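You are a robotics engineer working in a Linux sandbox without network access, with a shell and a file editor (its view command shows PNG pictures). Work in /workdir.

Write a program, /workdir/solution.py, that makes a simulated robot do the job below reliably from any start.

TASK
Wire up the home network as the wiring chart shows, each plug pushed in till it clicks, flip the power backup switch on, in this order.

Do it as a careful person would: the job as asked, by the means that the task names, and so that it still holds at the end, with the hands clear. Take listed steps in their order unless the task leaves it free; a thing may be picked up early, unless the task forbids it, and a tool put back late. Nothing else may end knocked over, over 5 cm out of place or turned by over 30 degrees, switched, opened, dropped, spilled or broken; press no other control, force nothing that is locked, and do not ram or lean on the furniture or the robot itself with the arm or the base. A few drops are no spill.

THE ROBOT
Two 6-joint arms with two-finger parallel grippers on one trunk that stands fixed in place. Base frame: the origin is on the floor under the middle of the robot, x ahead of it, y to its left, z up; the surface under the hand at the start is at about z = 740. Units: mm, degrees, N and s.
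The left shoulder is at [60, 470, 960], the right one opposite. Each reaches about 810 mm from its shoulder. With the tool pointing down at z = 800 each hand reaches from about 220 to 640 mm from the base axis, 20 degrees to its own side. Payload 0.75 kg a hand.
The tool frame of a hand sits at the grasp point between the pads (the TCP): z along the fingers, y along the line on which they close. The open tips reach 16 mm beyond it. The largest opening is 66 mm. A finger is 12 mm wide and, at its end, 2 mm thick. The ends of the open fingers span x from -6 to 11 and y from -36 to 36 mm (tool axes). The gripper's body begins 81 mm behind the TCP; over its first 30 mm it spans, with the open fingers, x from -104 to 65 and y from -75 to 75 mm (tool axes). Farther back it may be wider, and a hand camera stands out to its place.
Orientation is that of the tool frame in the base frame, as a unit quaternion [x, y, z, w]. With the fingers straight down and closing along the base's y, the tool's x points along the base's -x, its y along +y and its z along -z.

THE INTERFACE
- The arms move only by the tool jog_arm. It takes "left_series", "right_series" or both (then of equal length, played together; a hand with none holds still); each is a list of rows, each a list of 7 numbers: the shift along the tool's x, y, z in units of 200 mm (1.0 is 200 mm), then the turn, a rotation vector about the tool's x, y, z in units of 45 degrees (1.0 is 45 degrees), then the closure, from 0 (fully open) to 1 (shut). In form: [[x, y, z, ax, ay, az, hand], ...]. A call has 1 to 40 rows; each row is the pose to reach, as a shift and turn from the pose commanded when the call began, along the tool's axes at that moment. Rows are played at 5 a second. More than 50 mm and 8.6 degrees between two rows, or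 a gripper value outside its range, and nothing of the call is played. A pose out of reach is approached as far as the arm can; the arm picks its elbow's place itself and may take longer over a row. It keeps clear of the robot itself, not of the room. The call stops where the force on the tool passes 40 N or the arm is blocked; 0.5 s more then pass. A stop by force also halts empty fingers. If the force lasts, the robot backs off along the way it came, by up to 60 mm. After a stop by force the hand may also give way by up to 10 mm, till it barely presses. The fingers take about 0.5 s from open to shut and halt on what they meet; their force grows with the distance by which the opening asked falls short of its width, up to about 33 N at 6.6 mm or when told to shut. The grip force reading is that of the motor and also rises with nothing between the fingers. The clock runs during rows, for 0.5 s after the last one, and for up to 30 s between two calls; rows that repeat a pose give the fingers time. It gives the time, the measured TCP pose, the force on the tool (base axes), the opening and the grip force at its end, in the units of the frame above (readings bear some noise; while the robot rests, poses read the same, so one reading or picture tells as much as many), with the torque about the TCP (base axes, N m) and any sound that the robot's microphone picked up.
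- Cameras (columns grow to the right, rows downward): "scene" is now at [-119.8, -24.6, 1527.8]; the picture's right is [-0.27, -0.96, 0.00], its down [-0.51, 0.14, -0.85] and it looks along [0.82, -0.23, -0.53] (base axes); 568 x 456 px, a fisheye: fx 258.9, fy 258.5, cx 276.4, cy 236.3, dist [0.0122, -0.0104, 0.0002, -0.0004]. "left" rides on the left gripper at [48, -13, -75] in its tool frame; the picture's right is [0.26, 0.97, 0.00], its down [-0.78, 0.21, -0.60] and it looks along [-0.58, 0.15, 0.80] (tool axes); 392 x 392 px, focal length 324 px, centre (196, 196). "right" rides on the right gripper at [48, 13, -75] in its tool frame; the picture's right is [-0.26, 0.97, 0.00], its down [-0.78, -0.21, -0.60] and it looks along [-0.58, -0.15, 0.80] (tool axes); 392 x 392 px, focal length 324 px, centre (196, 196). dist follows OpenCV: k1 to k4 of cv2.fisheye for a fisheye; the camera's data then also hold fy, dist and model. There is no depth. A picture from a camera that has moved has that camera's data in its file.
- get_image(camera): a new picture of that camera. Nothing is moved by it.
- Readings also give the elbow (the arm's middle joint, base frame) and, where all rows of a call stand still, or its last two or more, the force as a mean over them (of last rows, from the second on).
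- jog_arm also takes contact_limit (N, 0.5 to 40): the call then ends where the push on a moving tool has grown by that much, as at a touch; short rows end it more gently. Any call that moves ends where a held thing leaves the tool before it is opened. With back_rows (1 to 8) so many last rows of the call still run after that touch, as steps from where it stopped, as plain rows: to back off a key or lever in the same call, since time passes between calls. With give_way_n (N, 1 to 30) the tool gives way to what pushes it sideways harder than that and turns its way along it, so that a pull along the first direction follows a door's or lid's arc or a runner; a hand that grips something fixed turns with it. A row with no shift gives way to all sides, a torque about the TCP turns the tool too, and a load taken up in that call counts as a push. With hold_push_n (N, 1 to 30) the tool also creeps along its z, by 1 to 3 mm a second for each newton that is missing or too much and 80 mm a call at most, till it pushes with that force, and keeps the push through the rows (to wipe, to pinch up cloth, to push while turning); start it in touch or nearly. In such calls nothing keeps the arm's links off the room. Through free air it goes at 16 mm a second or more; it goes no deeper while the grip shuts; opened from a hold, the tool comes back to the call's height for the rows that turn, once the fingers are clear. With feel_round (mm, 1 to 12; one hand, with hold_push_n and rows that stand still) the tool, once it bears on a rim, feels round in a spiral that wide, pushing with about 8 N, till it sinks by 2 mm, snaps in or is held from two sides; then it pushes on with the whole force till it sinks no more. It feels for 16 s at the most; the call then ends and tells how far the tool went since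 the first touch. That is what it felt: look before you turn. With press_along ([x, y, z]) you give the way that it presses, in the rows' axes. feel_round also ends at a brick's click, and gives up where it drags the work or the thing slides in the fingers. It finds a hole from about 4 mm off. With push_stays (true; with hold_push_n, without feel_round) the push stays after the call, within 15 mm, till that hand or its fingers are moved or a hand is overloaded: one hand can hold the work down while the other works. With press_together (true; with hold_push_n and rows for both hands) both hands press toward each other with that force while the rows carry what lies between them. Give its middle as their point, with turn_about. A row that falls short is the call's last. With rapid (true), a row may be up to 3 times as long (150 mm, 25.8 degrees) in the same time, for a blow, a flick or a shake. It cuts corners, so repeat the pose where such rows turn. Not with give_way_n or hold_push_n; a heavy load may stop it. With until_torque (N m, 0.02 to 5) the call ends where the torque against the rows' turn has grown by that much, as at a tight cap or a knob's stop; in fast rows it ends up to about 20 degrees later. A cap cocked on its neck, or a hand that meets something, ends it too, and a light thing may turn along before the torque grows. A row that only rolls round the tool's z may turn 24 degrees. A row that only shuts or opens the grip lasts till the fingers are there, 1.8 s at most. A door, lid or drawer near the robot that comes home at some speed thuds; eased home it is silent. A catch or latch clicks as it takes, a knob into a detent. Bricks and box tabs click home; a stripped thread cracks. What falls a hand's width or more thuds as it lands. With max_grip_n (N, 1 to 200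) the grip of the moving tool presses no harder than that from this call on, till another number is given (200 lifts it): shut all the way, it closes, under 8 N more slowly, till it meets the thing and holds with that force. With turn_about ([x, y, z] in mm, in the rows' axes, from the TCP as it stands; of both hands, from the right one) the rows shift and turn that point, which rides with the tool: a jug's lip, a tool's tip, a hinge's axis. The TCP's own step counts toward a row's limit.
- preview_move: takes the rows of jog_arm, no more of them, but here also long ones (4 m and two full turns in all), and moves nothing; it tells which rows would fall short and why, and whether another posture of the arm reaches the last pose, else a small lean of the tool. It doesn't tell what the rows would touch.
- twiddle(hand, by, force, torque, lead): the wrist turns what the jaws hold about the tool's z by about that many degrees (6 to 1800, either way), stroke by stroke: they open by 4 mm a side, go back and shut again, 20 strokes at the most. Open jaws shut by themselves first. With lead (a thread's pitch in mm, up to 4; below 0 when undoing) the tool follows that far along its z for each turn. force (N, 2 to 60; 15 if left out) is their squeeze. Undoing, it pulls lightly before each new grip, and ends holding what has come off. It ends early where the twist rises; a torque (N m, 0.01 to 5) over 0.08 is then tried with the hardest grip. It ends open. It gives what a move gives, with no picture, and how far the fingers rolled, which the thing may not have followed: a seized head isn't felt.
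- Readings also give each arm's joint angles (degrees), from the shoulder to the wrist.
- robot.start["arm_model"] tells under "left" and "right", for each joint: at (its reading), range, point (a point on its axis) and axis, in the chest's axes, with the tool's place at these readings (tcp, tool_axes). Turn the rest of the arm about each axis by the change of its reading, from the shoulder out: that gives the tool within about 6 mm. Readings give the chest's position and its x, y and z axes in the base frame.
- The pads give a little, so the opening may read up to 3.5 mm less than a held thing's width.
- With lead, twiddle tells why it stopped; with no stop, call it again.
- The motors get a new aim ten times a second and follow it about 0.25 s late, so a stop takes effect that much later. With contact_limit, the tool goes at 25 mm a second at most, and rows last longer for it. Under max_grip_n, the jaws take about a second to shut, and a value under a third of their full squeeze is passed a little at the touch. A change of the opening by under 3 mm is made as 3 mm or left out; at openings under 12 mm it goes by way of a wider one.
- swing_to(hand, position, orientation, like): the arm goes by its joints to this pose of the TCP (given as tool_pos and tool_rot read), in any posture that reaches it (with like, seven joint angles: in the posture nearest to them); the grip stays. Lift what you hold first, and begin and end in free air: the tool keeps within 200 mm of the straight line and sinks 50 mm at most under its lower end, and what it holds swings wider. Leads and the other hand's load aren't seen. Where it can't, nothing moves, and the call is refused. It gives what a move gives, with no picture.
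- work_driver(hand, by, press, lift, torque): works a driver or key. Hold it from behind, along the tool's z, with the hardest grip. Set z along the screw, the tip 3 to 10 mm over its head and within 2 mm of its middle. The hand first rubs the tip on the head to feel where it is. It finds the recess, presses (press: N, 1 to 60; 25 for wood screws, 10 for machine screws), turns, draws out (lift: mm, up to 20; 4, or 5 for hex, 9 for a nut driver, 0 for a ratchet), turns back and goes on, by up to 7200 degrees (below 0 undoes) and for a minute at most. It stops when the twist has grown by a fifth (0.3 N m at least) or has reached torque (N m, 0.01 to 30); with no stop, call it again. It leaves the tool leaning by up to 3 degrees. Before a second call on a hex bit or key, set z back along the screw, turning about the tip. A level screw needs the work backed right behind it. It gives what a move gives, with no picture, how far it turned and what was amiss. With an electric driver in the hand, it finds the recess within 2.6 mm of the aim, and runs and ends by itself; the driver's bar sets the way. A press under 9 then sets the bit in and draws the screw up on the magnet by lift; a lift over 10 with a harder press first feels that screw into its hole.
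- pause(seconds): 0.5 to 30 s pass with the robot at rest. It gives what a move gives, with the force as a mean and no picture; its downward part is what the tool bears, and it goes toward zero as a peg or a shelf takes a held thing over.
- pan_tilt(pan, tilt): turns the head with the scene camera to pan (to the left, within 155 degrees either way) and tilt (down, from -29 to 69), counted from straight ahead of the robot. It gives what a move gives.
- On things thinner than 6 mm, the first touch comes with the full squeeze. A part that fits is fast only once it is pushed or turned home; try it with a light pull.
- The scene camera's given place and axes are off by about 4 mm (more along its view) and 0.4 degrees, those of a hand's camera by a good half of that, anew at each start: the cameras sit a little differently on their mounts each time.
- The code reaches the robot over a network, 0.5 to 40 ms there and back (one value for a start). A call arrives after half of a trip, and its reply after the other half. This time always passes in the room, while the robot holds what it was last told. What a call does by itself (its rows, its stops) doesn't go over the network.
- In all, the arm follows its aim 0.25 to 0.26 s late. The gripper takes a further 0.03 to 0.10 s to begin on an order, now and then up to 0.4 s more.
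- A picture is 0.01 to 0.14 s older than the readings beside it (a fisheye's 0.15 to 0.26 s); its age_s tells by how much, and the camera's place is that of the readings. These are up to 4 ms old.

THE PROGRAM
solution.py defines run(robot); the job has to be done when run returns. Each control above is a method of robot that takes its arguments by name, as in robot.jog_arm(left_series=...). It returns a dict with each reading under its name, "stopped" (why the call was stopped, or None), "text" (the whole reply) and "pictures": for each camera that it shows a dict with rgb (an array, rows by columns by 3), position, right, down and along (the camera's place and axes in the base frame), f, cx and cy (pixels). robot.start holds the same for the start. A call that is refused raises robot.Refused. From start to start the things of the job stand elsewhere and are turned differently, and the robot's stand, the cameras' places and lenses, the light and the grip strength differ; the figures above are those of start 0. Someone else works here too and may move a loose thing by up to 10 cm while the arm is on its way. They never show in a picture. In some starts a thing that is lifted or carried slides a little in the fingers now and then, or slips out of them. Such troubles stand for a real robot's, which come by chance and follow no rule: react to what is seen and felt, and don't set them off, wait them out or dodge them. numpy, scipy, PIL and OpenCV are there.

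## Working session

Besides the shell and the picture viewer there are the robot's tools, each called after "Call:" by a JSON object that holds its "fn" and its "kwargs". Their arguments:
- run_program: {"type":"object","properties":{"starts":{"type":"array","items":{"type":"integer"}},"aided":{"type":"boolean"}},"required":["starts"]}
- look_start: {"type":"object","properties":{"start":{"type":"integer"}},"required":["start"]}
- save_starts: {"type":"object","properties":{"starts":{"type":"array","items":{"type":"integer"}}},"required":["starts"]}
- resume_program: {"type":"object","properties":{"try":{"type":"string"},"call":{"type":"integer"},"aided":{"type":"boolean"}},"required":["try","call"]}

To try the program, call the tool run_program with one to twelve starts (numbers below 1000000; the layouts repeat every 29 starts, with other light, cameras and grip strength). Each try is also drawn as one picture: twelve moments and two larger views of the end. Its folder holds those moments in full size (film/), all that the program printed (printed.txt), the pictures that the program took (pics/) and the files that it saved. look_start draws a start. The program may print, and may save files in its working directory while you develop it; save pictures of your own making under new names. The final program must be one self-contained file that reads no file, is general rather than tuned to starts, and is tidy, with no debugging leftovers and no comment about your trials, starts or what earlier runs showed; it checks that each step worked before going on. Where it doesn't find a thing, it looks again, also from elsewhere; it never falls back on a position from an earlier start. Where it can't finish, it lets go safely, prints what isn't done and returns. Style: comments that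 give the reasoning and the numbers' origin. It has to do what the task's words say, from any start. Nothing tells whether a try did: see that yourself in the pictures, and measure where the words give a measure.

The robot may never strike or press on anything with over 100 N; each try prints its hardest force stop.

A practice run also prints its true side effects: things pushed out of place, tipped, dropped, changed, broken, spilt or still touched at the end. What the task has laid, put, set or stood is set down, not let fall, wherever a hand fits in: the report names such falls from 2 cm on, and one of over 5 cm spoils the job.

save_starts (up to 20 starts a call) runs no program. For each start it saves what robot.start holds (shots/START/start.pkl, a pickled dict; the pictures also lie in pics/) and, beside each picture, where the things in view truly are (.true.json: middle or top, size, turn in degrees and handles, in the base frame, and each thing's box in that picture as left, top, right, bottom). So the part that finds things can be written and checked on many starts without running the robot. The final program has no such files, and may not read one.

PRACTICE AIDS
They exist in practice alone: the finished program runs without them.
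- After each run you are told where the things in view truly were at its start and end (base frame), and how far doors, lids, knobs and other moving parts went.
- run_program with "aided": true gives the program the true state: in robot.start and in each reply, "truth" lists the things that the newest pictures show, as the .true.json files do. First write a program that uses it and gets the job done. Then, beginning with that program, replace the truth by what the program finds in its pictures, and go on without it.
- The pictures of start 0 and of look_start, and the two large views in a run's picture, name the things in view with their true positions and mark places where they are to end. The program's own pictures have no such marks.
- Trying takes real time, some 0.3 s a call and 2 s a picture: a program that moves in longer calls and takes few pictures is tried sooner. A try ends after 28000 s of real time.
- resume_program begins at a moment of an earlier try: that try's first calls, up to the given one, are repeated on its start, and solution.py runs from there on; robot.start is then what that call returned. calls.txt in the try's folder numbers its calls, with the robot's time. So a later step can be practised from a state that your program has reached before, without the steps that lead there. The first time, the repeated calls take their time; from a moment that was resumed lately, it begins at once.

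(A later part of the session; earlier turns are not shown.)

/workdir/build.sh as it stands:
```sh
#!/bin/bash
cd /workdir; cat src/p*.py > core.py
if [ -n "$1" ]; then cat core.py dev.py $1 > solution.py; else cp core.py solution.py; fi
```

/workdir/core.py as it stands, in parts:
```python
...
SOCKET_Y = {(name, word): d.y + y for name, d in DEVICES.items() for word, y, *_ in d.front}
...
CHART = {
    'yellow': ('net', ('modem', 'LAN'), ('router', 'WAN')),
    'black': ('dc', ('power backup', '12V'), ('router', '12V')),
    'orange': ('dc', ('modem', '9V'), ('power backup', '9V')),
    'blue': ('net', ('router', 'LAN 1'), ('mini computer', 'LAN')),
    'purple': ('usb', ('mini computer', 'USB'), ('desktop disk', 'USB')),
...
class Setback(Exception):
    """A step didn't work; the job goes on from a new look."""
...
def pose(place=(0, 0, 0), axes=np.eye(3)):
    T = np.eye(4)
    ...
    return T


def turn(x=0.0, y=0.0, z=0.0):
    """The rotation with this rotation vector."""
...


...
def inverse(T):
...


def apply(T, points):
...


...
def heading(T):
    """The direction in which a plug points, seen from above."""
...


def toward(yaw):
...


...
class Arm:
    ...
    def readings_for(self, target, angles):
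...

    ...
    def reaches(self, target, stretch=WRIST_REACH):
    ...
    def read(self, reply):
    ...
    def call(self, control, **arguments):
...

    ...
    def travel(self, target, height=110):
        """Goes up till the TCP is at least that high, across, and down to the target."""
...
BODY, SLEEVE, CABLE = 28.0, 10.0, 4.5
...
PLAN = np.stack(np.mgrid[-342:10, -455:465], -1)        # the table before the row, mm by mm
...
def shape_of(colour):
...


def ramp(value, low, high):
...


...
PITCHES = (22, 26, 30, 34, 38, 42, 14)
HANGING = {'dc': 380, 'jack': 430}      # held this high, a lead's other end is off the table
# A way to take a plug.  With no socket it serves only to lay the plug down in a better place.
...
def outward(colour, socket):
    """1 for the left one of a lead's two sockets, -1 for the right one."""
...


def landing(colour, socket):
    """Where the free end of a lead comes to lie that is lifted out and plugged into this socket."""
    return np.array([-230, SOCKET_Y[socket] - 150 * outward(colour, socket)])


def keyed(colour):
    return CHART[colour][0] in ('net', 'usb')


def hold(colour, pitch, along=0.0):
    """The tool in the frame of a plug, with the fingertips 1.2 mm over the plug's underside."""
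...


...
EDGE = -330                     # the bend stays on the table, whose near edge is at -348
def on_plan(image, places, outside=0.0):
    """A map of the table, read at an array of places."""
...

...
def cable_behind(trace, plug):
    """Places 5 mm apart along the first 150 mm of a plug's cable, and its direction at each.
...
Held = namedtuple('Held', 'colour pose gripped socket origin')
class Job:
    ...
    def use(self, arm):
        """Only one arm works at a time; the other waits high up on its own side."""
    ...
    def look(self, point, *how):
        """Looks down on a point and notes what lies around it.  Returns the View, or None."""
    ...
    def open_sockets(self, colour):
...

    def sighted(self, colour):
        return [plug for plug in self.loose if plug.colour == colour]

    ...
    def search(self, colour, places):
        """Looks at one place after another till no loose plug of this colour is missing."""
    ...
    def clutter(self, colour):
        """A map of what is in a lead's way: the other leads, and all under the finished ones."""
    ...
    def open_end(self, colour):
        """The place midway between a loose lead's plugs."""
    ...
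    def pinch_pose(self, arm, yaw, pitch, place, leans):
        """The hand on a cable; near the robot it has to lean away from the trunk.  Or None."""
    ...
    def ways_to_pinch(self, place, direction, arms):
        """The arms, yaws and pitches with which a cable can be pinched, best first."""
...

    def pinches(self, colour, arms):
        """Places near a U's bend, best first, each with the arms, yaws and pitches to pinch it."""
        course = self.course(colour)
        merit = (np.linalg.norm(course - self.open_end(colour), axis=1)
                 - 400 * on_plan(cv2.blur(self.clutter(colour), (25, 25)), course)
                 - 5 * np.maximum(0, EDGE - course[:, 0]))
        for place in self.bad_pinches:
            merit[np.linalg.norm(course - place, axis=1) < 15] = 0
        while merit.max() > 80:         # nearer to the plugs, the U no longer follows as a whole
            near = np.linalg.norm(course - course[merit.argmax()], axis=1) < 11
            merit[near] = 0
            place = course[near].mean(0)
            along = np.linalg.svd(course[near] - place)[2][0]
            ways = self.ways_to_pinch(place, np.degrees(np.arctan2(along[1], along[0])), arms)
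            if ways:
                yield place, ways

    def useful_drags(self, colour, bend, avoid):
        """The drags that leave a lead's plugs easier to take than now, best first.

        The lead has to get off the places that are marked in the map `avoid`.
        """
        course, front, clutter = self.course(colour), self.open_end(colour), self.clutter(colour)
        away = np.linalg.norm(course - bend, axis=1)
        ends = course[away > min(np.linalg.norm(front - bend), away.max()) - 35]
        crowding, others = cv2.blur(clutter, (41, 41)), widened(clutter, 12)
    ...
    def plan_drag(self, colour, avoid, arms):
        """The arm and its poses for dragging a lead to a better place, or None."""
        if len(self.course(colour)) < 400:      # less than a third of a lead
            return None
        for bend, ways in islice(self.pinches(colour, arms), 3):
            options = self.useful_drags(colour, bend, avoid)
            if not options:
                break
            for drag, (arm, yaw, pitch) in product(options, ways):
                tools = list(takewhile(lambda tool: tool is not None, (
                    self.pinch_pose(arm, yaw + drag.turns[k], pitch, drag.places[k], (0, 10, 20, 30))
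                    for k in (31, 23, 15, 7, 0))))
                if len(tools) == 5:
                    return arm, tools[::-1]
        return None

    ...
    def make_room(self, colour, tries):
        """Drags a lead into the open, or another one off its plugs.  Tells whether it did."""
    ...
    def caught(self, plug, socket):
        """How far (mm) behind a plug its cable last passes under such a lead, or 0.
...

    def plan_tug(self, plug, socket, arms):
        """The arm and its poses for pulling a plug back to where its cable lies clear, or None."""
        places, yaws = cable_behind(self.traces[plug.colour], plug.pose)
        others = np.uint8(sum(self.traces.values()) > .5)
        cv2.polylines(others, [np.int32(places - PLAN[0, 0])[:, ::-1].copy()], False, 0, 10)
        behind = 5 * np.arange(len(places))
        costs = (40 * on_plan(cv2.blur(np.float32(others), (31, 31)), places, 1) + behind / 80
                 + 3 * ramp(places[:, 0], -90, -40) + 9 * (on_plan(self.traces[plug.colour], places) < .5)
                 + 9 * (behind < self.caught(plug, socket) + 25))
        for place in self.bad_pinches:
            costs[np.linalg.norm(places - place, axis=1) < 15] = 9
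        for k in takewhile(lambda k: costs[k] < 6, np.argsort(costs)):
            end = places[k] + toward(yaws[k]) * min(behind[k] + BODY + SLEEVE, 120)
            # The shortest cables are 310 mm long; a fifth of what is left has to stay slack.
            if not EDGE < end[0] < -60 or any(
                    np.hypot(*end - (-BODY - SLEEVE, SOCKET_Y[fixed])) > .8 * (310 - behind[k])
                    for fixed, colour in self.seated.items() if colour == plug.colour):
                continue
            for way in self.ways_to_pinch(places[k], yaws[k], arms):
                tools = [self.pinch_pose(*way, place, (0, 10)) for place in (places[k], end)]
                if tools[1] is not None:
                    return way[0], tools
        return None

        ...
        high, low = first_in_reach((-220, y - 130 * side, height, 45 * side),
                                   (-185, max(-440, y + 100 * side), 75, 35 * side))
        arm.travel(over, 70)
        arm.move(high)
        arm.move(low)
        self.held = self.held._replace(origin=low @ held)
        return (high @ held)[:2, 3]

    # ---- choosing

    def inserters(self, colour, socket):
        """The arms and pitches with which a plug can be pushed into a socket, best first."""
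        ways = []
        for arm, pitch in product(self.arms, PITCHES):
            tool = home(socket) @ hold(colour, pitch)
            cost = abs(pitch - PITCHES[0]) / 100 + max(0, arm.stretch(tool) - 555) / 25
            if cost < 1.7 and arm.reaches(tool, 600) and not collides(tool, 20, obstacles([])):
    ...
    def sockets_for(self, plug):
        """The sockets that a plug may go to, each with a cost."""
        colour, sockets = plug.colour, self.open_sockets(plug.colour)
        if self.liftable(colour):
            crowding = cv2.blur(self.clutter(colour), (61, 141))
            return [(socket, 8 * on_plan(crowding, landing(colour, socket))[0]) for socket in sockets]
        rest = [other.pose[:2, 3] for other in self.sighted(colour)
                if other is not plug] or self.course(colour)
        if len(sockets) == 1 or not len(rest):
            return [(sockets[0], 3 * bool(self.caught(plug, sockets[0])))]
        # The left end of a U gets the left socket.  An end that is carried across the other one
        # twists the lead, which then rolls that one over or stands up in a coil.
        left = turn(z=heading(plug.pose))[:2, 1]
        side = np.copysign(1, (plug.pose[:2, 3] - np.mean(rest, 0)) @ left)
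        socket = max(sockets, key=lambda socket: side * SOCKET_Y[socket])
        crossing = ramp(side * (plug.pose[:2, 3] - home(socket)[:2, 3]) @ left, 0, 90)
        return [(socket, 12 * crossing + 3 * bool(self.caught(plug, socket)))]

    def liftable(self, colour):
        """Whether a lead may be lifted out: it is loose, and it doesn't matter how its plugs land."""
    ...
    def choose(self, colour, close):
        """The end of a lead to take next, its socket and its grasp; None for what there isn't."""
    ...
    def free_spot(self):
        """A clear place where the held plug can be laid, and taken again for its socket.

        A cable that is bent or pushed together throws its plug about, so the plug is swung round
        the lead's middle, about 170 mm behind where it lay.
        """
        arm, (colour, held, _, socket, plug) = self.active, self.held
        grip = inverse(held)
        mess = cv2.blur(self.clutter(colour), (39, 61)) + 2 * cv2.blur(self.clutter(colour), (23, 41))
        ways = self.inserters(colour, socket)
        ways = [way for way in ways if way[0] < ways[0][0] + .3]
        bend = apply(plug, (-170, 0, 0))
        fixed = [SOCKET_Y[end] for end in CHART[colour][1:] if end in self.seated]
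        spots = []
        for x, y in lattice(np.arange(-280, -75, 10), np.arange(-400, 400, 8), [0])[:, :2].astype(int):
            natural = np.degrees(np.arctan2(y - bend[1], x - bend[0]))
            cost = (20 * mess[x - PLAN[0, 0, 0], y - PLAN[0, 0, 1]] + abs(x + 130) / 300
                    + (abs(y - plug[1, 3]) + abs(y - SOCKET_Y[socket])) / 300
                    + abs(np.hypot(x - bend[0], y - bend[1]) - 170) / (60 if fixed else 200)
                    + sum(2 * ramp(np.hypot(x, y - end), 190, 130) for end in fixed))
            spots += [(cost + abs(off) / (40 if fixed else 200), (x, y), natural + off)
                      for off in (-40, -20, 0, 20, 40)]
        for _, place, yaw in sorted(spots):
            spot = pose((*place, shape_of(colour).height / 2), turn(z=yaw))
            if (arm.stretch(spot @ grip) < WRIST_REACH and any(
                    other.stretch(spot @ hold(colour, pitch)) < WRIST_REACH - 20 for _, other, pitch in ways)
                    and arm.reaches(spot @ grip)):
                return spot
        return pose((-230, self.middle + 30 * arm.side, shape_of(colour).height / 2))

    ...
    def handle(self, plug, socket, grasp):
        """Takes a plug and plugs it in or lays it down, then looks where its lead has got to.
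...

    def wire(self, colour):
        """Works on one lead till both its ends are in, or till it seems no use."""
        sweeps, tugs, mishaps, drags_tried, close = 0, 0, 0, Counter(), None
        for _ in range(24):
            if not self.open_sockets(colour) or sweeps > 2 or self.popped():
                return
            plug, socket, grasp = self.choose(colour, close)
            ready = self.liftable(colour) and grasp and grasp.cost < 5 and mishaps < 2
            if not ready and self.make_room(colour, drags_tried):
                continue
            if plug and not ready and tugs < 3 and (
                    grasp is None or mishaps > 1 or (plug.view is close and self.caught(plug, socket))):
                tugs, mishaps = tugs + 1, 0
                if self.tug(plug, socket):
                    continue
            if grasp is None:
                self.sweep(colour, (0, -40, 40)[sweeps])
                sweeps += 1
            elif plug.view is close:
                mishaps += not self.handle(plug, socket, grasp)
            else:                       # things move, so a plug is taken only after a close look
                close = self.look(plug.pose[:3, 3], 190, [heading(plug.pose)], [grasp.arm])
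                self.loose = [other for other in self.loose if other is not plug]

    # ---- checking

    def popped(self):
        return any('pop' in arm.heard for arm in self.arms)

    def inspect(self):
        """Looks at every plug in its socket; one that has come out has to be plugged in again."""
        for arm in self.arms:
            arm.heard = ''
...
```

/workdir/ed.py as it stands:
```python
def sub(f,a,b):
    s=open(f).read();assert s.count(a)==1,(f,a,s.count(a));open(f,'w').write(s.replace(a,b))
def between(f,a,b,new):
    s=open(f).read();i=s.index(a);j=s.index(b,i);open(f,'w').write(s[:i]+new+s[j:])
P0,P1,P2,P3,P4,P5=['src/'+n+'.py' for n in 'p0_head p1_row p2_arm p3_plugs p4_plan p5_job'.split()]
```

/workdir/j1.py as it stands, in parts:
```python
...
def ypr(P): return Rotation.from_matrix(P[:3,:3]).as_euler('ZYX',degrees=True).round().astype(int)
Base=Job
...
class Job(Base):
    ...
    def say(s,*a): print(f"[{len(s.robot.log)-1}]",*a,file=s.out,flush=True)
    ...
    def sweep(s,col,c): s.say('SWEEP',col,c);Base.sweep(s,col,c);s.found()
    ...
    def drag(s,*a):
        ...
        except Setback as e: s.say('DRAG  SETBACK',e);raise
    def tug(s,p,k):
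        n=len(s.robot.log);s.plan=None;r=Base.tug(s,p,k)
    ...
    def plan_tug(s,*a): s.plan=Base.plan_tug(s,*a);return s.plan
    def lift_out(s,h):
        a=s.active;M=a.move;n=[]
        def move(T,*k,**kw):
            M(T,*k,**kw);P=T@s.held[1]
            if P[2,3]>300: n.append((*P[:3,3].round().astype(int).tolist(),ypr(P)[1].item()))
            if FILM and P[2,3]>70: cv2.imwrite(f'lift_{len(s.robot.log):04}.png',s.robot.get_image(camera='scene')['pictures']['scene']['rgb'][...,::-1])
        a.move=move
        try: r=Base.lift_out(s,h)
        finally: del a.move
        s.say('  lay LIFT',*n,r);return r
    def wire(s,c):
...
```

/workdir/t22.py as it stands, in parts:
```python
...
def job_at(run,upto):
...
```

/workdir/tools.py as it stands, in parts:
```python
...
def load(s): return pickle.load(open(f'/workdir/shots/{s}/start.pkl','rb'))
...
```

```bash
cd /workdir && cat > t34.py <<'EOF'
# final true state of all plugs near sockets, from the last sighting in the log
import pickle,sys,glob,numpy as np,core as C
YOFFS={2:-100,3:-50,11:100,12:50,14:-100,19:100}
for d in sorted(glob.glob(f'runs/{sys.argv[1]}_start*'),key=lambda d:int(d.split('start')[-1])):
    S=int(d.split('start')[-1]);O=np.array([548,85+YOFFS.get(S%29,0),740.])
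    log=pickle.load(open(d+'/log.pkl','rb'));last={}
    for i,(n,k,r) in enumerate(log):
        for t in r.get('truth',[]) or []:
            if t['name'].endswith('plug'):
                c=t['centre']-O;col=t['name'].split()[0]
                for s in C.CHART[col][1:]:
                    if abs(c[1]-C.SOCKET_Y[s])<6 and c[0]>-35 and c[2]>30: last[col,s]=(i,c,t.get('tilt'))
    print(S,' '.join(f"{col[:2]}{last[col,s][1][0]-(C.shape_of(col).nose-10)/2+14:+.1f}/{last[col,s][2]:.0f}" if (col,s) in last else col[:2]+'--' for col in C.CHART for s in C.CHART[col][1:]))
EOF
python t34.py 028
```

```text
3 ye-0.5/91 ye-0.5/90 bl+0.0/91 bl+0.0/90 or+0.0/92 or+0.0/90 bl-0.5/90 bl-1.5/91 pu-0.5/91 pu-0.5/92 gr+0.0/91 gr--
9 ye-0.5/92 ye-0.5/91 bl-1.0/93 bl-- or+0.0/90 or+0.0/90 bl-0.5/91 bl-0.5/92 pu-0.5/91 pu-0.5/93 gr+0.0/90 gr+0.0/91
11 ye-0.5/90 ye-0.5/91 bl+0.0/91 bl+0.0/92 or+0.0/91 or-1.0/90 bl-1.5/88 bl-0.5/88 pu-0.5/92 pu-0.5/92 gr+0.0/90 gr+0.0/91
14 ye-0.5/91 ye-0.5/91 bl+0.0/90 bl+0.0/92 or+0.0/92 or+0.0/92 bl-0.5/91 bl+0.5/90 pu-0.5/92 pu+0.5/90 gr+0.0/91 gr+0.0/90
16 ye-0.5/90 ye-0.5/90 bl+0.0/91 bl+0.0/89 or-3.0/88 or+0.0/90 bl-1.5/88 bl-0.5/88 pu-0.5/90 pu-0.5/90 gr+0.0/90 gr+0.0/90
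18 ye-0.5/91 ye-0.5/90 bl+0.0/91 bl+0.0/89 or+0.0/91 or+0.0/89 bl-0.5/90 bl-0.5/91 pu-0.5/90 pu-0.5/91 gr+0.0/91 gr+0.0/90
```

View /workdir/runs/028_start16/film.png

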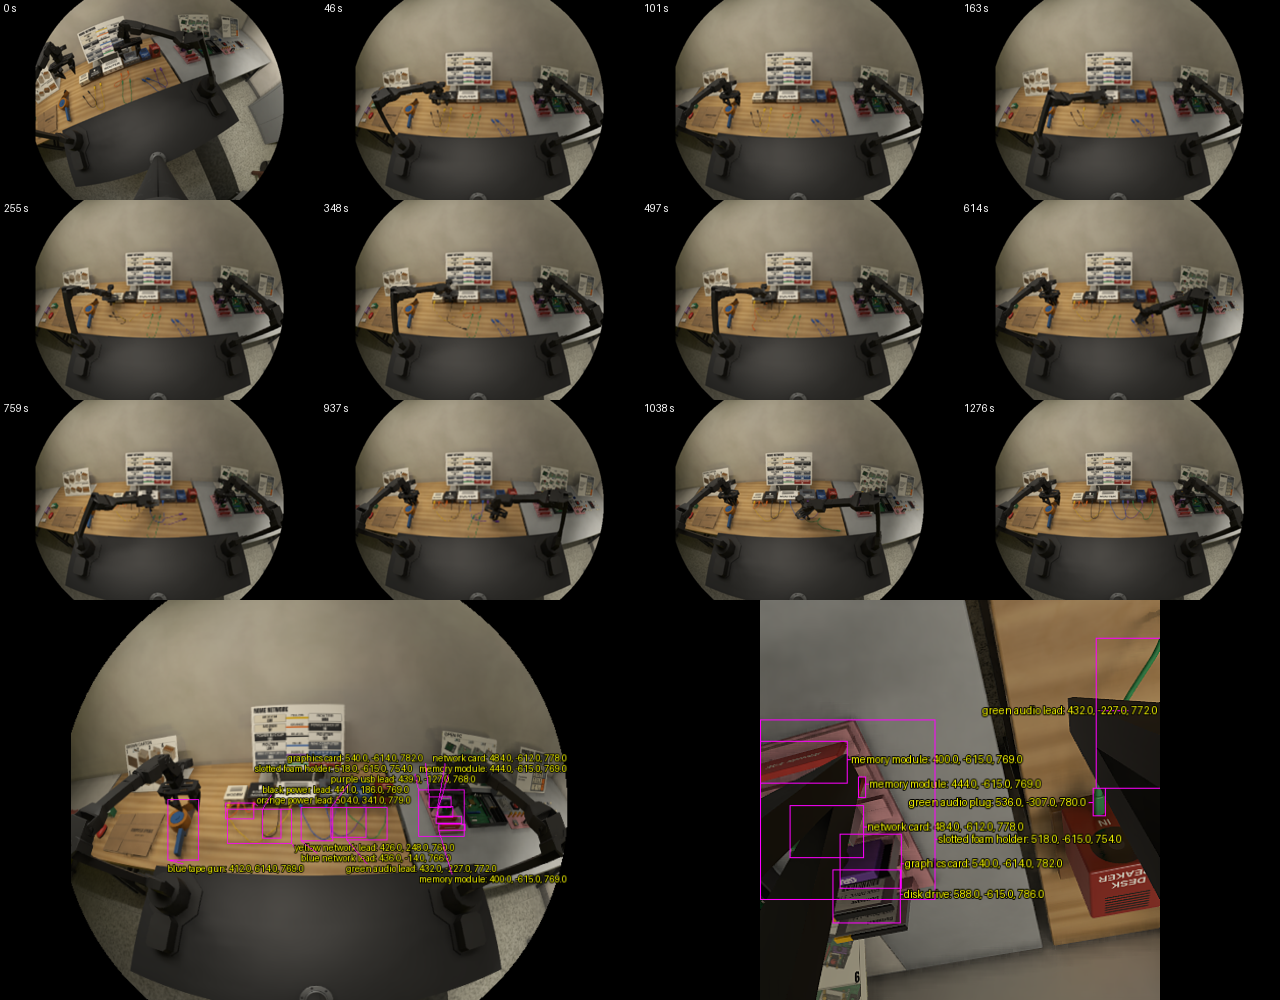

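```bash
cd /workdir && grep -n -A12 "TAKE orange" runs/028_start16/trace.txt | cut -c1-170 | head -30; python - <<'EOF'
import pickle,numpy as np
log=pickle.load(open('runs/028_start16/log.pkl','rb'));O=np.array([548,85,740.])
for i,(n,k,r) in enumerate(log):
    if r.get('heard'): print(i,r['heard'],end='; ')
    for t in r.get('truth',[]) or []:
        c=t['centre']-O
        if t['name']=='orange power plug' and abs(c[1]-256)<8 and c[0]>-40 and n=='get_image': print('\n',i,n,k.get('camera'),c,t['tilt'],end=' ')
EOF
python t10.py 028_start16 384 404 | cut -c1-200
```

```text
20:[302] TAKE orange [-49. -51.] yaw -2 cost 0.0 x0.0 left p22 185 room [14 14] cov 0 end 1
21-[310]   lies [-2 -1  1] err [-0.2  0.   0.4 -1. ] (('power backup', '9V'), 28)
22-[326]   lay LIFT (-160, -51, 380, -20) (-220, 315, 380, 0) [-220.  315.]
23-[329]   held w10.4 d [ 0.7 -0.1  0.9 -1.  -0.4] err [-0.2 -0.2  1.3  0. ]
24-[353]   push home [0. 0.] [-0.  -0.2] x 0.1 F14 tilt0
25:[362] TAKE orange [-265.  254.] yaw -140 cost 0.0 x0.0 left p22 256 room [14 14] cov 0 end 2
26-[366]   lies [-140    1    0] err [-0.7 -0.6  0.5  1. ] (('modem', '9V'), 27)
27-[380]   held w10.4 d [0.5 0.1 0.5 0.5 0.6] err [0.  0.8 0.2 1. ]
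28-[411]   push home [0. 0.] [0.1 0.3] x -0.1 F21 tilt4
29-[418] TAKE blue [-190. -242.] yaw 44 cost 1.1 x0.0 right p22 -131 room [13 14] cov 0 end 1
30-[425]   lies [44  4 -2] err [-1.   0.6  2.6  2. ] (('mini computer', 'LAN'), 30)
31-[438]   held w13.2 d [-0.2  0.  -0.3 -0.6 -1.1] err [-1.7 -0.   2.1  1. ]
32-[465]   push home [0. 0.] [-0.1  0.4] x -2.1 F21 tilt1
33-[473] TAKE blue [-62. -93.] yaw 19 cost 2.0 x0.0 right p26 None room [14 14] cov 0 end 2
34-[481]   lies [19  0 -1] err [-0.6  0.4  2.   0. ] (None, 30)
35-[491]   lay [-140.    0.] 61
36-[506] TAKE blue [-138.    2.] yaw 59 cost 0.0 x0.0 left p26 -22 room [14 14] cov 0 end 2
37-[513]   lies [59  4  2] err [ 0.2  0.4  1.  -1. ] (('router', 'LAN 1'), 30)
124 snap; 181 snap; 239 snap; 294 snap; 351 snap; 409 snap; 
 418 get_image right [-17. 255.  41.] 88 
 421 get_image right [-17. 255.  41.] 88 
 425 get_image right [-17. 255.  41.] 88 
 438 get_image right [-17. 255.  41.] 88 463 snap; 
 470 get_image right [-17. 255.  41.] 88 
 473 get_image right [-17. 255.  41.] 88 
 477 get_image right [-17. 255.  41.] 88 
 481 get_image right [-17. 255.  41.] 88 
 503 get_image left [-17. 255.  41.] 88 
 506 get_image left [-17. 255.  41.] 88 
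 509 get_image left [-17. 255.  41.] 88 
 513 get_image left [-17. 255.  41.] 88 
 526 get_image left [-17. 255.  41.] 88 552 snap; 
 562 get_image right [-17. 255.  41.] 88 
 565 get_image right [-17. 255.  41.] 88 
 569 get_image right [-17. 255.  41.] 88 
 582 get_image right [-17. 255.  41.] 88 604 snap; 
 612 get_image right [-17. 255.  41.] 88 
 615 get_image right [-17. 255.  41.] 88 
 617 get_image right [-17. 255.  41.] 88 
 637 get_image right [-17. 255.  41.] 88 
 640 get_image right [-17. 255.  41.] 88 
 643 get_image right [-17. 255.  41.] 88 
 647 get_image right [-17. 255.  41.] 88 
 660 get_image right [-17. 255.  41.] 88 682 snap; 
 691 get_image right [-17. 255.  41.] 88 
 695 get_image right [-17. 255.  41.] 88 
 699 get_image right [-17. 255.  41.] 88 745 snap; 826 snap; 
 852 get_image left [-17. 255.  41.] 88 
 854 get_image left [-17. 255.  41.] 88 
 856 get_image left [-17. 255.  41.] 88 
 858 get_image left [-17. 255.  41.] 88 869 click; 384 3 cmd [ 3.5 -0.   0.2] pos [502.  338.1 793.9] q [ 19.3  26.1 113.  -20.2  18.6  40.6] F [-6.  2.  2.]   
385 3 cmd [3.5 0.2 0.3] pos [504.4 339.2 794.1] q [ 19.1  26.3 112.6 -19.9  18.6  39.9] F [-6.  2.  1.]   
386 3 cmd [ 3.5 -0.2  0.2] pos [509.2 338.6 794.6] q [ 19.   26.9 111.5 -19.2  19.1  39. ] F [-6.  1.  1.]   
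387 3 cmd [3.5 0.1 0. ] pos [512.7 338.5 794.8] q [ 18.8  27.3 110.6 -18.6  19.5  38.2] F [-7.  2.  2.]   
388 3 cmd [ 1.5  0.1 -0.1] pos [514.4 338.5 794.5] q [ 18.7  27.5 110.3 -18.3  19.6  37.8] F [-7.  1.  2.]   
389 3 cmd [1.5 0.1 0. ] pos [515.6 339.  794.7] q [ 18.7  27.7 109.6 -18.2  20.5  37.8] F [-6.  2.  2.]   
390 3 cmd [ 1.5 -0.1  0. ] pos [516.7 339.4 794.7] q [ 18.5  27.8 109.6 -17.9  20.3  37.4] F [-4.  0.  2.]   
391 3 cmd [ 0.8  0.2 -0.1] pos [516.8 338.9 794.5] q [ 18.5  27.8 109.5 -17.4  20.2  37.1] F [-4.  1.  1.]   
392 3 cmd [ 2.7 -0.5  2.2] pos [518.8 339.  794.9] q [ 18.4  27.9 109.3 -17.2  19.9  36.9] F [-8.  2.  1.]   
393 3 cmd [ 0.2  0.1 -1.5] pos [519.2 339.2 794.6] q [ 18.3  28.  109.2 -17.3  19.9  36.9] F [-6.  2.  4.]   
394 3 cmd [2.3 0.  1.5] pos [519.7 339.3 794.6] q [ 18.3  28.1 109.  -16.9  20.   36.4] F [-9.  1.  2.]   
395 3 cmd [ 2.1 -0.   1.5] pos [521.5 339.1 794.7] q [ 18.3  28.3 108.7 -17.1  20.1  36.8] F [-9.  0.  4.]   
396 3 cmd [ 0.4  0.1 -1.1] pos [521.7 338.9 794.6] q [ 18.2  28.3 108.7 -17.   20.1  36.9] F [-12.   3.   3.]   
397 3 cmd [ 2.4 -0.1  1.9] pos [522.1 339.  794.7] q [ 18.2  28.5 108.2 -16.3  20.9  36.1] F [-18.   3.   5.]   
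398 3 cmd [ 2.6 -0.   1.9] pos [523.  339.  794.8] q [ 18.2  28.5 108.1 -16.6  20.8  36.2] F [-17.   2.   2.]   
399 3 cmd [1.5 0.1 0.6] pos [523.1 338.9 794.9] q [ 18.2  28.6 108.  -16.7  21.   36.3] F [-17.   1.   1.]   
400 3 cmd [ 2.7 -0.1  2.4] pos [524.3 338.9 794.7] q [ 18.3  28.7 107.7 -17.2  21.1  36.7] F [-18.   2.   3.]   
401 3 cmd [ 1.1  0.  -0.3] pos [524.6 339.1 794.6] q [ 18.2  28.8 107.7 -16.7  21.   36.1] F [-22.   4.   6.]   
402 3 cmd [ 2.5 -0.   1.8] pos [524.8 339.3 794.5] q [ 18.1  28.8 107.5 -16.3  21.2  35.8] F [-23.   2.   5.]   
403 3 cmd [2.6 0.3 2. ] pos [525.6 339.4 795. ] q [ 18.1  28.8 107.4 -16.1  21.1  35.3] F [-26.   4.   3.]   
```

```bash
cd /workdir && python t10.py 028_start16 404 415 | cut -c1-200; for r in 022 026 027; do python t34.py $r; done
```

```text
404 3 cmd [ 1.8 -0.1  1.4] pos [525.9 339.2 794.6] q [ 18.2  29.  107.4 -16.9  21.1  36.4] F [-29.   3.   6.]   
405 3 cmd [2.2 0.  1.3] pos [526.1 339.2 794.6] q [ 18.2  29.  107.3 -16.9  21.2  36.4] F [-33.   4.   6.]   
406 3 cmd [2.2 0.9 1.5] pos [526.9 339.4 795. ] q [ 18.   29.3 105.9 -14.3  23.5  33.6] F [-32.   4.   1.]   
407 3 cmd [1.3 0.5 0.3] pos [528.1 339.5 795.9] q [ 17.6  29.9 103.7 -10.7  27.1  29.6] F [-34.   6.   3.]   
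408 3 cmd [1.4 0.4 0.4] pos [528.7 339.4 796.4] q [ 17.4  30.5 101.9  -8.9  30.   28.1] F [-35.   5.   2.]   
409 3 cmd [-1.1 -1.  -1. ] pos [530.8 339.2 793.1] q [ 17.6  30.5 103.4 -11.7  26.3  31.2] F [-24.   1.  10.]  snap 
410 3 cmd [-6.4 -0.4 -9.4] pos [530.4 339.  793.1] q [ 17.7  30.6 103.3 -11.5  26.6  31.2] F [-25.   4.   5.]   
411 3 cmd [-9.9 -2.6 -1.9] pos [529.9 338.6 793.5] q [ 17.8  30.6 103.1 -11.5  27.3  31.2] F [-7.  2.  1.]   
412 3 cmd [0. 0. 0.] pos [530.8 338.1 794.1] q [ 17.8  30.6 103.  -11.5  27.   31. ] F [-3.  2.  0.]   
413 7 cmd [-5.7 -2.8 59.8] pos [524.3 337.8 845. ] q [ 18.1  23.6 103.   -9.4  34.2  29. ] F [ 4. -1. -3.]   
414 3 cmd [ 2.5 -0.9 10. ] pos [524.3 336.9 853.5] q [ 18.1  22.6 102.7  -8.9  35.1  28.3] F [-0.  0. -4.]   
0 ye-- ye-- bl-- bl-- or+0.0/91 or+0.0/91 bl-0.5/90 bl-0.5/91 pu-0.5/91 pu-0.5/92 gr+0.0/92 gr+0.0/90
4 ye-0.5/91 ye-0.5/91 bl+0.0/91 bl+0.0/92 or+0.0/92 or+0.0/90 bl+0.5/90 bl-0.5/92 pu-0.5/92 pu-0.5/91 gr+0.0/91 gr+0.0/91
5 ye-- ye-- bl-- bl-- or-1.0/91 or-- bl-- bl-- pu-1.5/74 pu-- gr-3.0/90 gr--
7 ye-- ye-- bl-- bl-- or+0.0/89 or-- bl-- bl-- pu-- pu-- gr+0.0/91 gr+0.0/91
0 ye-0.5/91 ye-0.5/90 bl+0.0/89 bl-1.0/93 or+0.0/91 or-1.0/94 bl-0.5/90 bl-0.5/91 pu-0.5/92 pu-0.5/92 gr+0.0/92 gr+0.0/91
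8 ye-0.5/91 ye-0.5/91 bl+0.0/91 bl+0.0/92 or+0.0/91 or-1.0/93 bl-0.5/91 bl-0.5/90 pu-0.5/92 pu+0.5/91 gr+0.0/91 gr+0.0/91
9 ye-0.5/90 ye-0.5/90 bl+0.0/91 bl-1.0/90 or+0.0/91 or-1.0/94 bl-0.5/91 bl-0.5/91 pu-0.5/91 pu-0.5/92 gr+0.0/92 gr-1.0/90
10 ye-0.5/90 ye-0.5/91 bl+0.0/91 bl-1.0/93 or+0.0/91 or+0.0/91 bl-0.5/91 bl-0.5/90 pu+0.5/91 pu-0.5/93 gr+0.0/91 gr+0.0/91
11 ye-0.5/90 ye-0.5/90 bl-1.0/90 bl+0.0/92 or-1.0/93 or+0.0/90 bl-0.5/91 bl-0.5/90 pu-0.5/92 pu-0.5/92 gr+0.0/92 gr+0.0/91
12 ye-0.5/90 ye-0.5/90 bl-1.0/94 bl+0.0/91 or+0.0/91 or-1.0/87 bl-0.5/90 bl-0.5/90 pu-0.5/91 pu-0.5/91 gr+0.0/90 gr+0.0/90
13 ye-0.5/91 ye-1.5/91 bl-1.0/92 bl-1.0/91 or+0.0/91 or+0.0/91 bl-0.5/90 bl-0.5/91 pu-0.5/92 pu-0.5/92 gr+0.0/92 gr+0.0/91
14 ye-0.5/91 ye-0.5/90 bl+0.0/92 bl-1.0/93 or-- or+0.0/90 bl-0.5/91 bl-0.5/92 pu-0.5/92 pu-0.5/91 gr+0.0/90 gr+0.0/90
3 ye-0.5/91 ye-0.5/91 bl+0.0/91 bl+0.0/90 or+0.0/90 or+0.0/92 bl-0.5/91 bl-0.5/90 pu-0.5/92 pu-0.5/92 gr+0.0/91 gr+0.0/91
9 ye-0.5/91 ye-0.5/90 bl-1.0/93 bl+0.0/91 or-1.0/92 or+0.0/90 bl-0.5/91 bl-0.5/91 pu-0.5/91 pu-0.5/93 gr+0.0/91 gr+0.0/91
11 ye-0.5/90 ye-0.5/91 bl+0.0/91 bl+0.0/92 or+0.0/89 or-1.0/90 bl-0.5/91 bl-0.5/92 pu-0.5/92 pu-0.5/91 gr+0.0/91 gr+0.0/91
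14 ye-0.5/91 ye-0.5/91 bl+0.0/92 bl+0.0/90 or+0.0/90 or+0.0/88 bl-0.5/91 bl-0.5/91 pu-0.5/91 pu-0.5/92 gr+0.0/91 gr+0.0/91
15 ye-0.5/91 ye-0.5/90 bl+0.0/92 bl+0.0/91 or+0.0/90 or-1.0/94 bl-0.5/91 bl-0.5/91 pu-0.5/92 pu-0.5/92 gr+0.0/90 gr+0.0/89
16 ye-0.5/90 ye-0.5/90 bl+0.0/91 bl+0.0/90 or-1.0/90 or+0.0/90 bl-2.5/88 bl-3.5/87 pu-0.5/90 pu-0.5/90 gr+0.0/90 gr--
17 ye-0.5/91 ye-0.5/90 bl+0.0/92 bl-1.0/93 or+0.0/91 or+0.0/89 bl-0.5/92 bl-0.5/91 pu-0.5/92 pu-0.5/92 gr-1.0/90 gr+0.0/91
18 ye-1.5/90 ye-0.5/90 bl+0.0/91 bl+0.0/91 or-2.0/91 or+0.0/90 bl-0.5/91 bl-0.5/91 pu-0.5/91 pu-0.5/91 gr-- gr--
19 ye+0.5/90 ye-0.5/91 bl+0.0/90 bl+0.0/91 or+0.0/91 or+0.0/91 bl-0.5/91 bl-0.5/90 pu-0.5/92 pu-0.5/92 gr+0.0/91 gr+0.0/91
```

```bash
cd /workdir && python t9.py 028_start16 380 852 854 856 858
```

```text
(no output)
```

View /workdir/v/a.png

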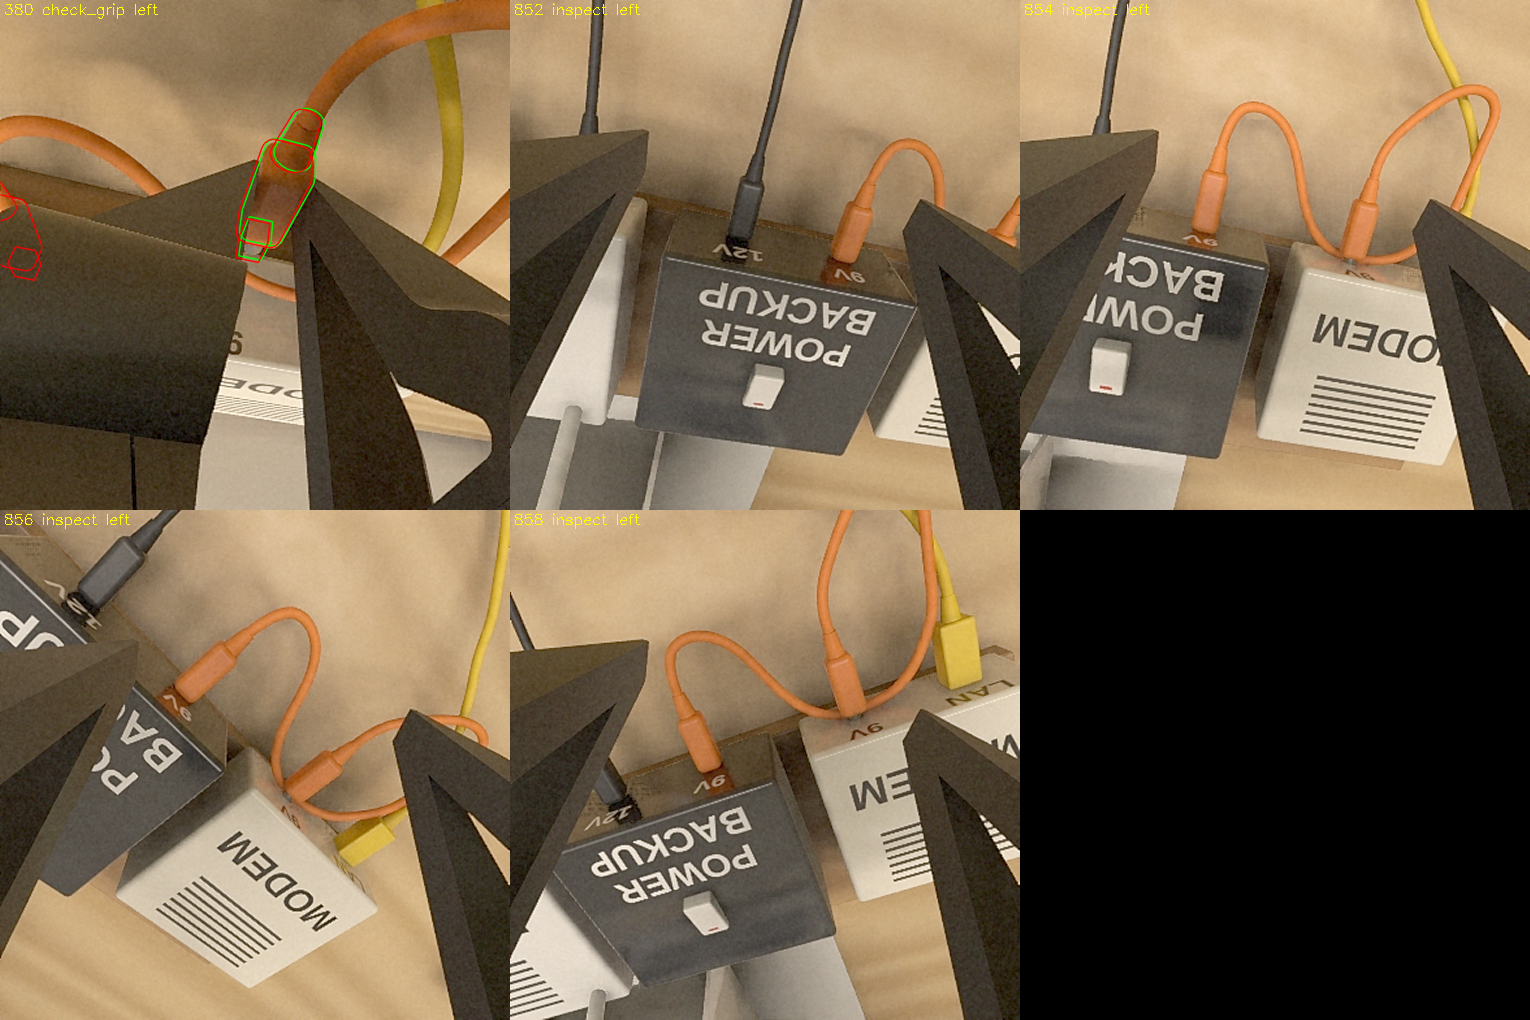

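```bash
cd /workdir && cp -r src src_028 && cat > e_a.py <<'EOF'
from ed import *
between(P5,'    def plan_tug(self','    # ---- choosing','''    def tugs(self, plug, socket):
        """Pulls that bring a plug back to where its cable lies clear: place, direction and end."""
        places, yaws = cable_behind(self.traces[plug.colour], plug.pose)
        others = np.uint8(sum(self.traces.values()) > .5)
        cv2.polylines(others, [np.int32(places - PLAN[0, 0])[:, ::-1].copy()], False, 0, 10)
        behind = 5 * np.arange(len(places))
        costs = (40 * on_plan(cv2.blur(np.float32(others), (31, 31)), places, 1) + behind / 80
                 + 3 * ramp(places[:, 0], -90, -40) + 9 * (on_plan(self.traces[plug.colour], places) < .5)
                 + 9 * (behind < self.caught(plug, socket) + 25))
        for place in self.bad_pinches:
            costs[np.linalg.norm(places - place, axis=1) < 15] = 9
        for k in takewhile(lambda k: costs[k] < 6, np.argsort(costs)):
            end = places[k] + toward(yaws[k]) * min(behind[k] + BODY + SLEEVE, 120)
            # The shortest cables are 310 mm long; a fifth of what is left has to stay slack.
            if EDGE < end[0] < -60 and all(np.linalg.norm(end - anchor) < .8 * (310 - behind[k])
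                                           for anchor in self.anchors(plug.colour)):
                yield places[k], yaws[k], end

    def swings(self, colour):
        """Pulls that swing a half-wired lead round its socket, away from the other one.

        Its plug trails behind: it comes to light, and points the way that it has to go.
        """
        (anchor,), (socket,) = self.anchors(colour), self.open_sockets(colour)
        away = np.linalg.norm(self.course(colour) - anchor, axis=1)
        for place, direction in self.pinches(colour, 230 - abs(away - 230)):
            end = anchor + .9 * turn(z=40 * outward(colour, socket))[:2, :2] @ (place - anchor)
            yield place, direction, np.clip(end, (EDGE + 40, -430), (-120, 420))

    def plan_pull(self, pulls):
        """The arm and its poses for the first of these pulls that can be made, or None."""
        for place, direction, end in pulls:
            for way in self.ways_to_pinch(place, direction, self.arms):
                tools = [self.pinch_pose(*way, point, (0, 10)) for point in (place, end)]
                if tools[1] is not None:
                    return way[0], tools
        return None

    def pull(self, colour, pulls):
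        """Moves a plug by pulling on its cable.  Tells whether it touched the lead."""
        places = [plug.pose[:2, 3] for plug in self.sighted(colour)]
        plan = self.plan_pull(pulls)
        if plan is None:
            return False
        arm, tools = plan
        self.drag(colour, arm, tools, 35)           # the fingertips pass over hanging cables
        self.look((*tools[0][:2, 3], 0), 290)
        self.search(colour, places + [tools[1][:2, 3]])
        return True

    def tug(self, plug, socket):
        self.look(apply(plug.pose, (-80, 0, 0)), 220)
        return self.pull(plug.colour, self.tugs(plug, socket))

    def carrying(self, place, yaw):
        """The hand's pose with the held plug's cable hanging down at a place, or as near it as the
        arm gets.  The cable's stiffness carries it 80 mm back; tipping the plug up adds reach."""
        arm = self.active
        for shift, share, tip in product(range(0, 501, 25), (1, .5, 0), (0, 20, 40)):
            plug = (pose(np.add(place, (0, shift * arm.side, 0)), turn(z=share * yaw))
                    @ pose((80 - .75 * tip, 0, 0), turn(y=-tip)))
            if arm.reaches(plug @ inverse(self.held.pose)):
                return plug @ inverse(self.held.pose)
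        raise Setback('the lead can\\'t be lifted out')

    def lift_out(self, handing_over):
        """Lifts the held lead till it hangs free, which slips it out of the others and untwists it,
        and lays it out behind the finished ones.  Returns where its free end is to be expected."""
        arm, (colour, held, _, socket, origin) = self.active, self.held
        side = -arm.side if handing_over else outward(colour, socket)
        height = HANGING[CHART[colour][0]]
        arm.travel(self.carrying((-240, origin[1, 3], height), 0), 70)
        arm.move(self.carrying((*landing(socket, side), height), 70 * side))
        arm.call('pause', seconds=3)    # the lead swings by 80 mm, and comes to rest in that time
        free = apply(arm.tool @ held, (-80, 0, 0))[:2]
        # Going aside at least as fast as down, the hand lays the cable straight.
        arm.move(self.carrying((-180, np.clip(free[1] + (height - 50) * side, -460, 350), 75), 70 * side))
        self.held = self.held._replace(origin=arm.tool @ held)
        return free + (0, 60 * side)

''')
sub(P5,'''            return [(socket, 8 * on_plan(crowding, landing(colour, socket))[0]) for socket in sockets]''',
'''            return [(socket, 8 * on_plan(crowding, landing(socket, outward(colour, socket)))[0])
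                    for socket in sockets]''')
between(P4,'def landing(','def keyed(','''def landing(socket, side):
    """Where a hanging lead is to touch the table if its held end then goes to that side."""
    return np.array([-255, np.clip(SOCKET_Y[socket] - 260 * side, -400, 400)])


''')
sub(P4,"HANGING = {'dc': 380, 'jack': 430}  ","HANGING = {'dc': 360, 'jack': 420}  ")
between(P5,'    def pinches(self','    def useful_drags','''    def pinches(self, colour, merit):
        """Places to pinch a cable and its direction there, best first.

        Their merit is given for each place of the lead's course, as mm from its ends.
        """
        course = self.course(colour)
        merit = (merit - 400 * on_plan(cv2.blur(self.clutter(colour), (25, 25)), course)
                 - 5 * np.maximum(0, EDGE - course[:, 0]))
        for place in self.bad_pinches:
            merit[np.linalg.norm(course - place, axis=1) < 15] = 0
        while merit.max() > 80:         # nearer to an end, the lead no longer follows as a whole
            near = np.linalg.norm(course - course[merit.argmax()], axis=1) < 11
            merit[near] = 0
            place = course[near].mean(0)
            along = np.linalg.svd(course[near] - place)[2][0]
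            yield place, np.degrees(np.arctan2(along[1], along[0]))

''')
sub(P5,'''        for bend, ways in islice(self.pinches(colour, arms), 3):
''','''        away = np.linalg.norm(self.course(colour) - self.open_end(colour), axis=1)
        pinches = ((bend, self.ways_to_pinch(bend, direction, arms))
                   for bend, direction in self.pinches(colour, away))
        for bend, ways in islice((pinch for pinch in pinches if pinch[1]), 3):
''')
sub(P5,'''    def sighted(self, colour):''','''    def anchors(self, colour):
        """The places where a lead's cable comes out of its seated plugs."""
        return [np.array([-BODY - SLEEVE, SOCKET_Y[socket]])
                for socket in CHART[colour][1:] if socket in self.seated]

    def sighted(self, colour):''')
sub(P5,'''        fixed = [SOCKET_Y[end] for end in CHART[colour][1:] if end in self.seated]
''','''        fixed = [anchor[1] for anchor in self.anchors(colour)]
''')
between(P5,'    def wire(self, colour):','    # ---- checking','''    def astray(self, colour, plug, searched):
        """Whether a half-wired lead's plug is not to be found, or points back the wrong way round.

        Turned to its socket from there, it would coil its cable up in front of that socket.
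        """
        if not self.anchors(colour) or len(self.course(colour)) < 400:
            return False
        side = outward(colour, self.open_sockets(colour)[0])
        return side * heading(plug.pose) < -100 if plug else searched

    def wire(self, colour):
        """Works on one lead till both its ends are in, or till it seems no use."""
        sweeps, tugs, swings, mishaps, drags_tried, close = 0, 0, 0, 0, Counter(), None
        for _ in range(24):
            if not self.open_sockets(colour) or sweeps > 2 or self.popped():
                return
            plug, socket, grasp = self.choose(colour, close)
            ready = self.liftable(colour) and grasp and grasp.cost < 5 and mishaps < 2
            if not ready and self.make_room(colour, drags_tried):
                continue
            if swings < 2 and self.astray(colour, plug, sweeps > swings):
                swings += 1
                if self.pull(colour, self.swings(colour)):
                    continue
            if plug and not ready and tugs < 3 and (
                    grasp is None or mishaps > 1 or (plug.view is close and self.caught(plug, socket))):
                tugs, mishaps = tugs + 1, 0
                if self.tug(plug, socket):
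                    continue
            if grasp is None:
                self.sweep(colour, (0, -40, 40)[sweeps])
                sweeps += 1
            elif plug.view is close:
                mishaps += not self.handle(plug, socket, grasp)
            else:                       # things move, so a plug is taken only after a close look
                close = self.look(plug.pose[:3, 3], 190, [heading(plug.pose)], [grasp.arm])
                self.loose = [other for other in self.loose if other is not plug]

''')
s=open('j1.py').read()
a=s.index('    def tug(s,p,k):');b=s.index('    def lift_out')
s=s[:a]+'''    def pull(s,col,pulls):
        n=len(s.robot.log);s.plan=None;was=[(*p.pose[:2,3].round().astype(int).tolist(),round(heading(p.pose))) for p in s.sighted(col)];r=Base.pull(s,col,pulls)
        s.say(f'DRAG {pulls.__name__} {col} from call {n}',was,s.plan and [T[:2,3].round().astype(int).tolist() for T in s.plan[1]],'->',[(*p.pose[:2,3].round().astype(int).tolist(),round(heading(p.pose))) for p in s.sighted(col)]);return r
    def plan_pull(s,*a): s.plan=Base.plan_pull(s,*a);return s.plan
'''+s[b:]
s=s.replace("if P[2,3]>300: n.append((*P[:3,3].round().astype(int).tolist(),ypr(P)[1].item()))","n.append((*P[:2,3].round().astype(int).tolist(),*ypr(P)[:2].tolist()))").replace("'  lay LIFT',*n,r)","'  lay LIFT',*n[-2:],r.round())")
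open('j1.py','w').write(s)
EOF
python e_a.py && ./build.sh j1.py && cat > t32.py <<'EOF'
from t22 import *
# offline: reachability of lift_out for all sockets and row offsets
for run in ('027_start14','027_start9','027_start11'):
  J=job_at(run,100)
  for col in ('black','orange','green'):
    for k in C.CHART[col][1:]:
      for a in J.arms:
        if a.hand=='right' and col!='green': continue
        J.active=a;L=[];h=C.inverse(C.hold(col,22));J.held=C.Held(col,h,h,k,C.pose((-100,dict(black=330,orange=0,green=-80)[col],5)))
        def mv(T,*x):
            L.append((*(T@h)[:2,3].round().astype(int).tolist(),round(C.heading(T@h)),round(np.degrees(np.arcsin((T@h)[2,0])))));a.angles=a.readings_for(T,a.angles)
        a.move=a.travel=mv;a.call=lambda *x,**k:0
        try: r=J.lift_out(col=="green" and a.hand=="left").round()
        except C.Setback as e: r=e
        print(round(J.middle),col,C.SOCKET_Y[k],a.hand,L,r)
EOF
python t32.py
```

```text
15 black 135 left [(-160, 330, 0, 0), (-205, -25, 0, 40), (-153, 360, 70, 0)] [-266.   35.]
15 black 66 left [(-160, 330, 0, 0), (-228, 251, -70, 0), (-153, -59, -70, 0)] [-255.  266.]
15 orange 256 left [(-190, 0, 0, 40), (-205, -4, 0, 40), (-153, 381, 70, 0)] [-266.   56.]
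15 orange 185 left [(-190, 0, 0, 40), (-228, 325, -70, 0), (-153, 15, -70, 0)] [-255.  340.]
15 green -219 left [(-190, 20, 0, 40), (-233, -20, -70, 20), (-163, -191, -70, 40)] [-258.   -9.]
15 green -219 right [(-175, -80, 0, 20), (-228, -325, 70, 0), (-153, 45, 70, 0)] [-255. -340.]
15 green -392.5 left [(-190, 20, 0, 40), (-238, -154, -70, 40), (-163, -182, -70, 40)] [-259. -157.]
15 green -392.5 right [(-175, -80, 0, 20), (-189, -178, -35, 0), (-153, -535, -70, 0)] [-255. -193.]
-85 black 135 left [(-160, 330, 0, 0), (-205, -125, 0, 40), (-153, 260, 70, 0)] [-266.  -65.]
-85 black 66 left [(-160, 330, 0, 0), (-228, 251, -70, 0), (-153, -59, -70, 0)] [-255.  266.]
-85 orange 256 left [(-160, 0, 0, 0), (-228, 71, 70, 0), (-153, 381, 70, 0)] [-255.   56.]
-85 orange 185 left [(-160, 0, 0, 0), (-228, 325, -70, 0), (-153, 15, -70, 0)] [-255.  340.]
-85 green -219 left [(-190, -80, 0, 40), (-228, -34, -70, 0), (-163, -301, -70, 40)] [-255.  -19.]
-85 green -219 right [(-190, -80, 0, 40), (-228, -325, 70, 0), (-158, 31, 70, 20)] [-255. -340.]
-85 green -392.5 left [(-190, -80, 0, 40), (-238, -179, -70, 40), (-163, -282, -70, 40)] [-259. -182.]
-85 green -392.5 right [(-190, -80, 0, 40), (-190, -132, 0, 20), (-153, -535, -70, 0)] [-265. -193.]
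-185 black 135 left [(-160, 330, 0, 0), (-228, -50, 70, 0), (-153, 260, 70, 0)] [-255.  -65.]
-185 black 66 left [(-160, 330, 0, 0), (-228, 251, -70, 0), (-153, -59, -70, 0)] [-255.  266.]
-185 orange 256 left [(-160, 0, 0, 0), (-228, 71, 70, 0), (-153, 381, 70, 0)] [-255.   56.]
-185 orange 185 left [(-160, 0, 0, 0), (-228, 325, -70, 0), (-153, 15, -70, 0)] [-255.  340.]
-185 green -219 left [(-175, -80, 0, 20), (-228, -34, -70, 0), (-163, -376, -70, 40)] [-255.  -19.]
-185 green -219 right [(-190, -180, 0, 40), (-228, -325, 70, 0), (-163, 17, 70, 40)] [-255. -340.]
-185 green -392.5 left [(-175, -80, 0, 20), (-233, -194, -70, 20), (-163, -382, -70, 40)] [-258. -183.]
-185 green -392.5 right [(-190, -180, 0, 40), (-205, -182, 0, 40), (-153, -535, -70, 0)] [-266. -243.]
```

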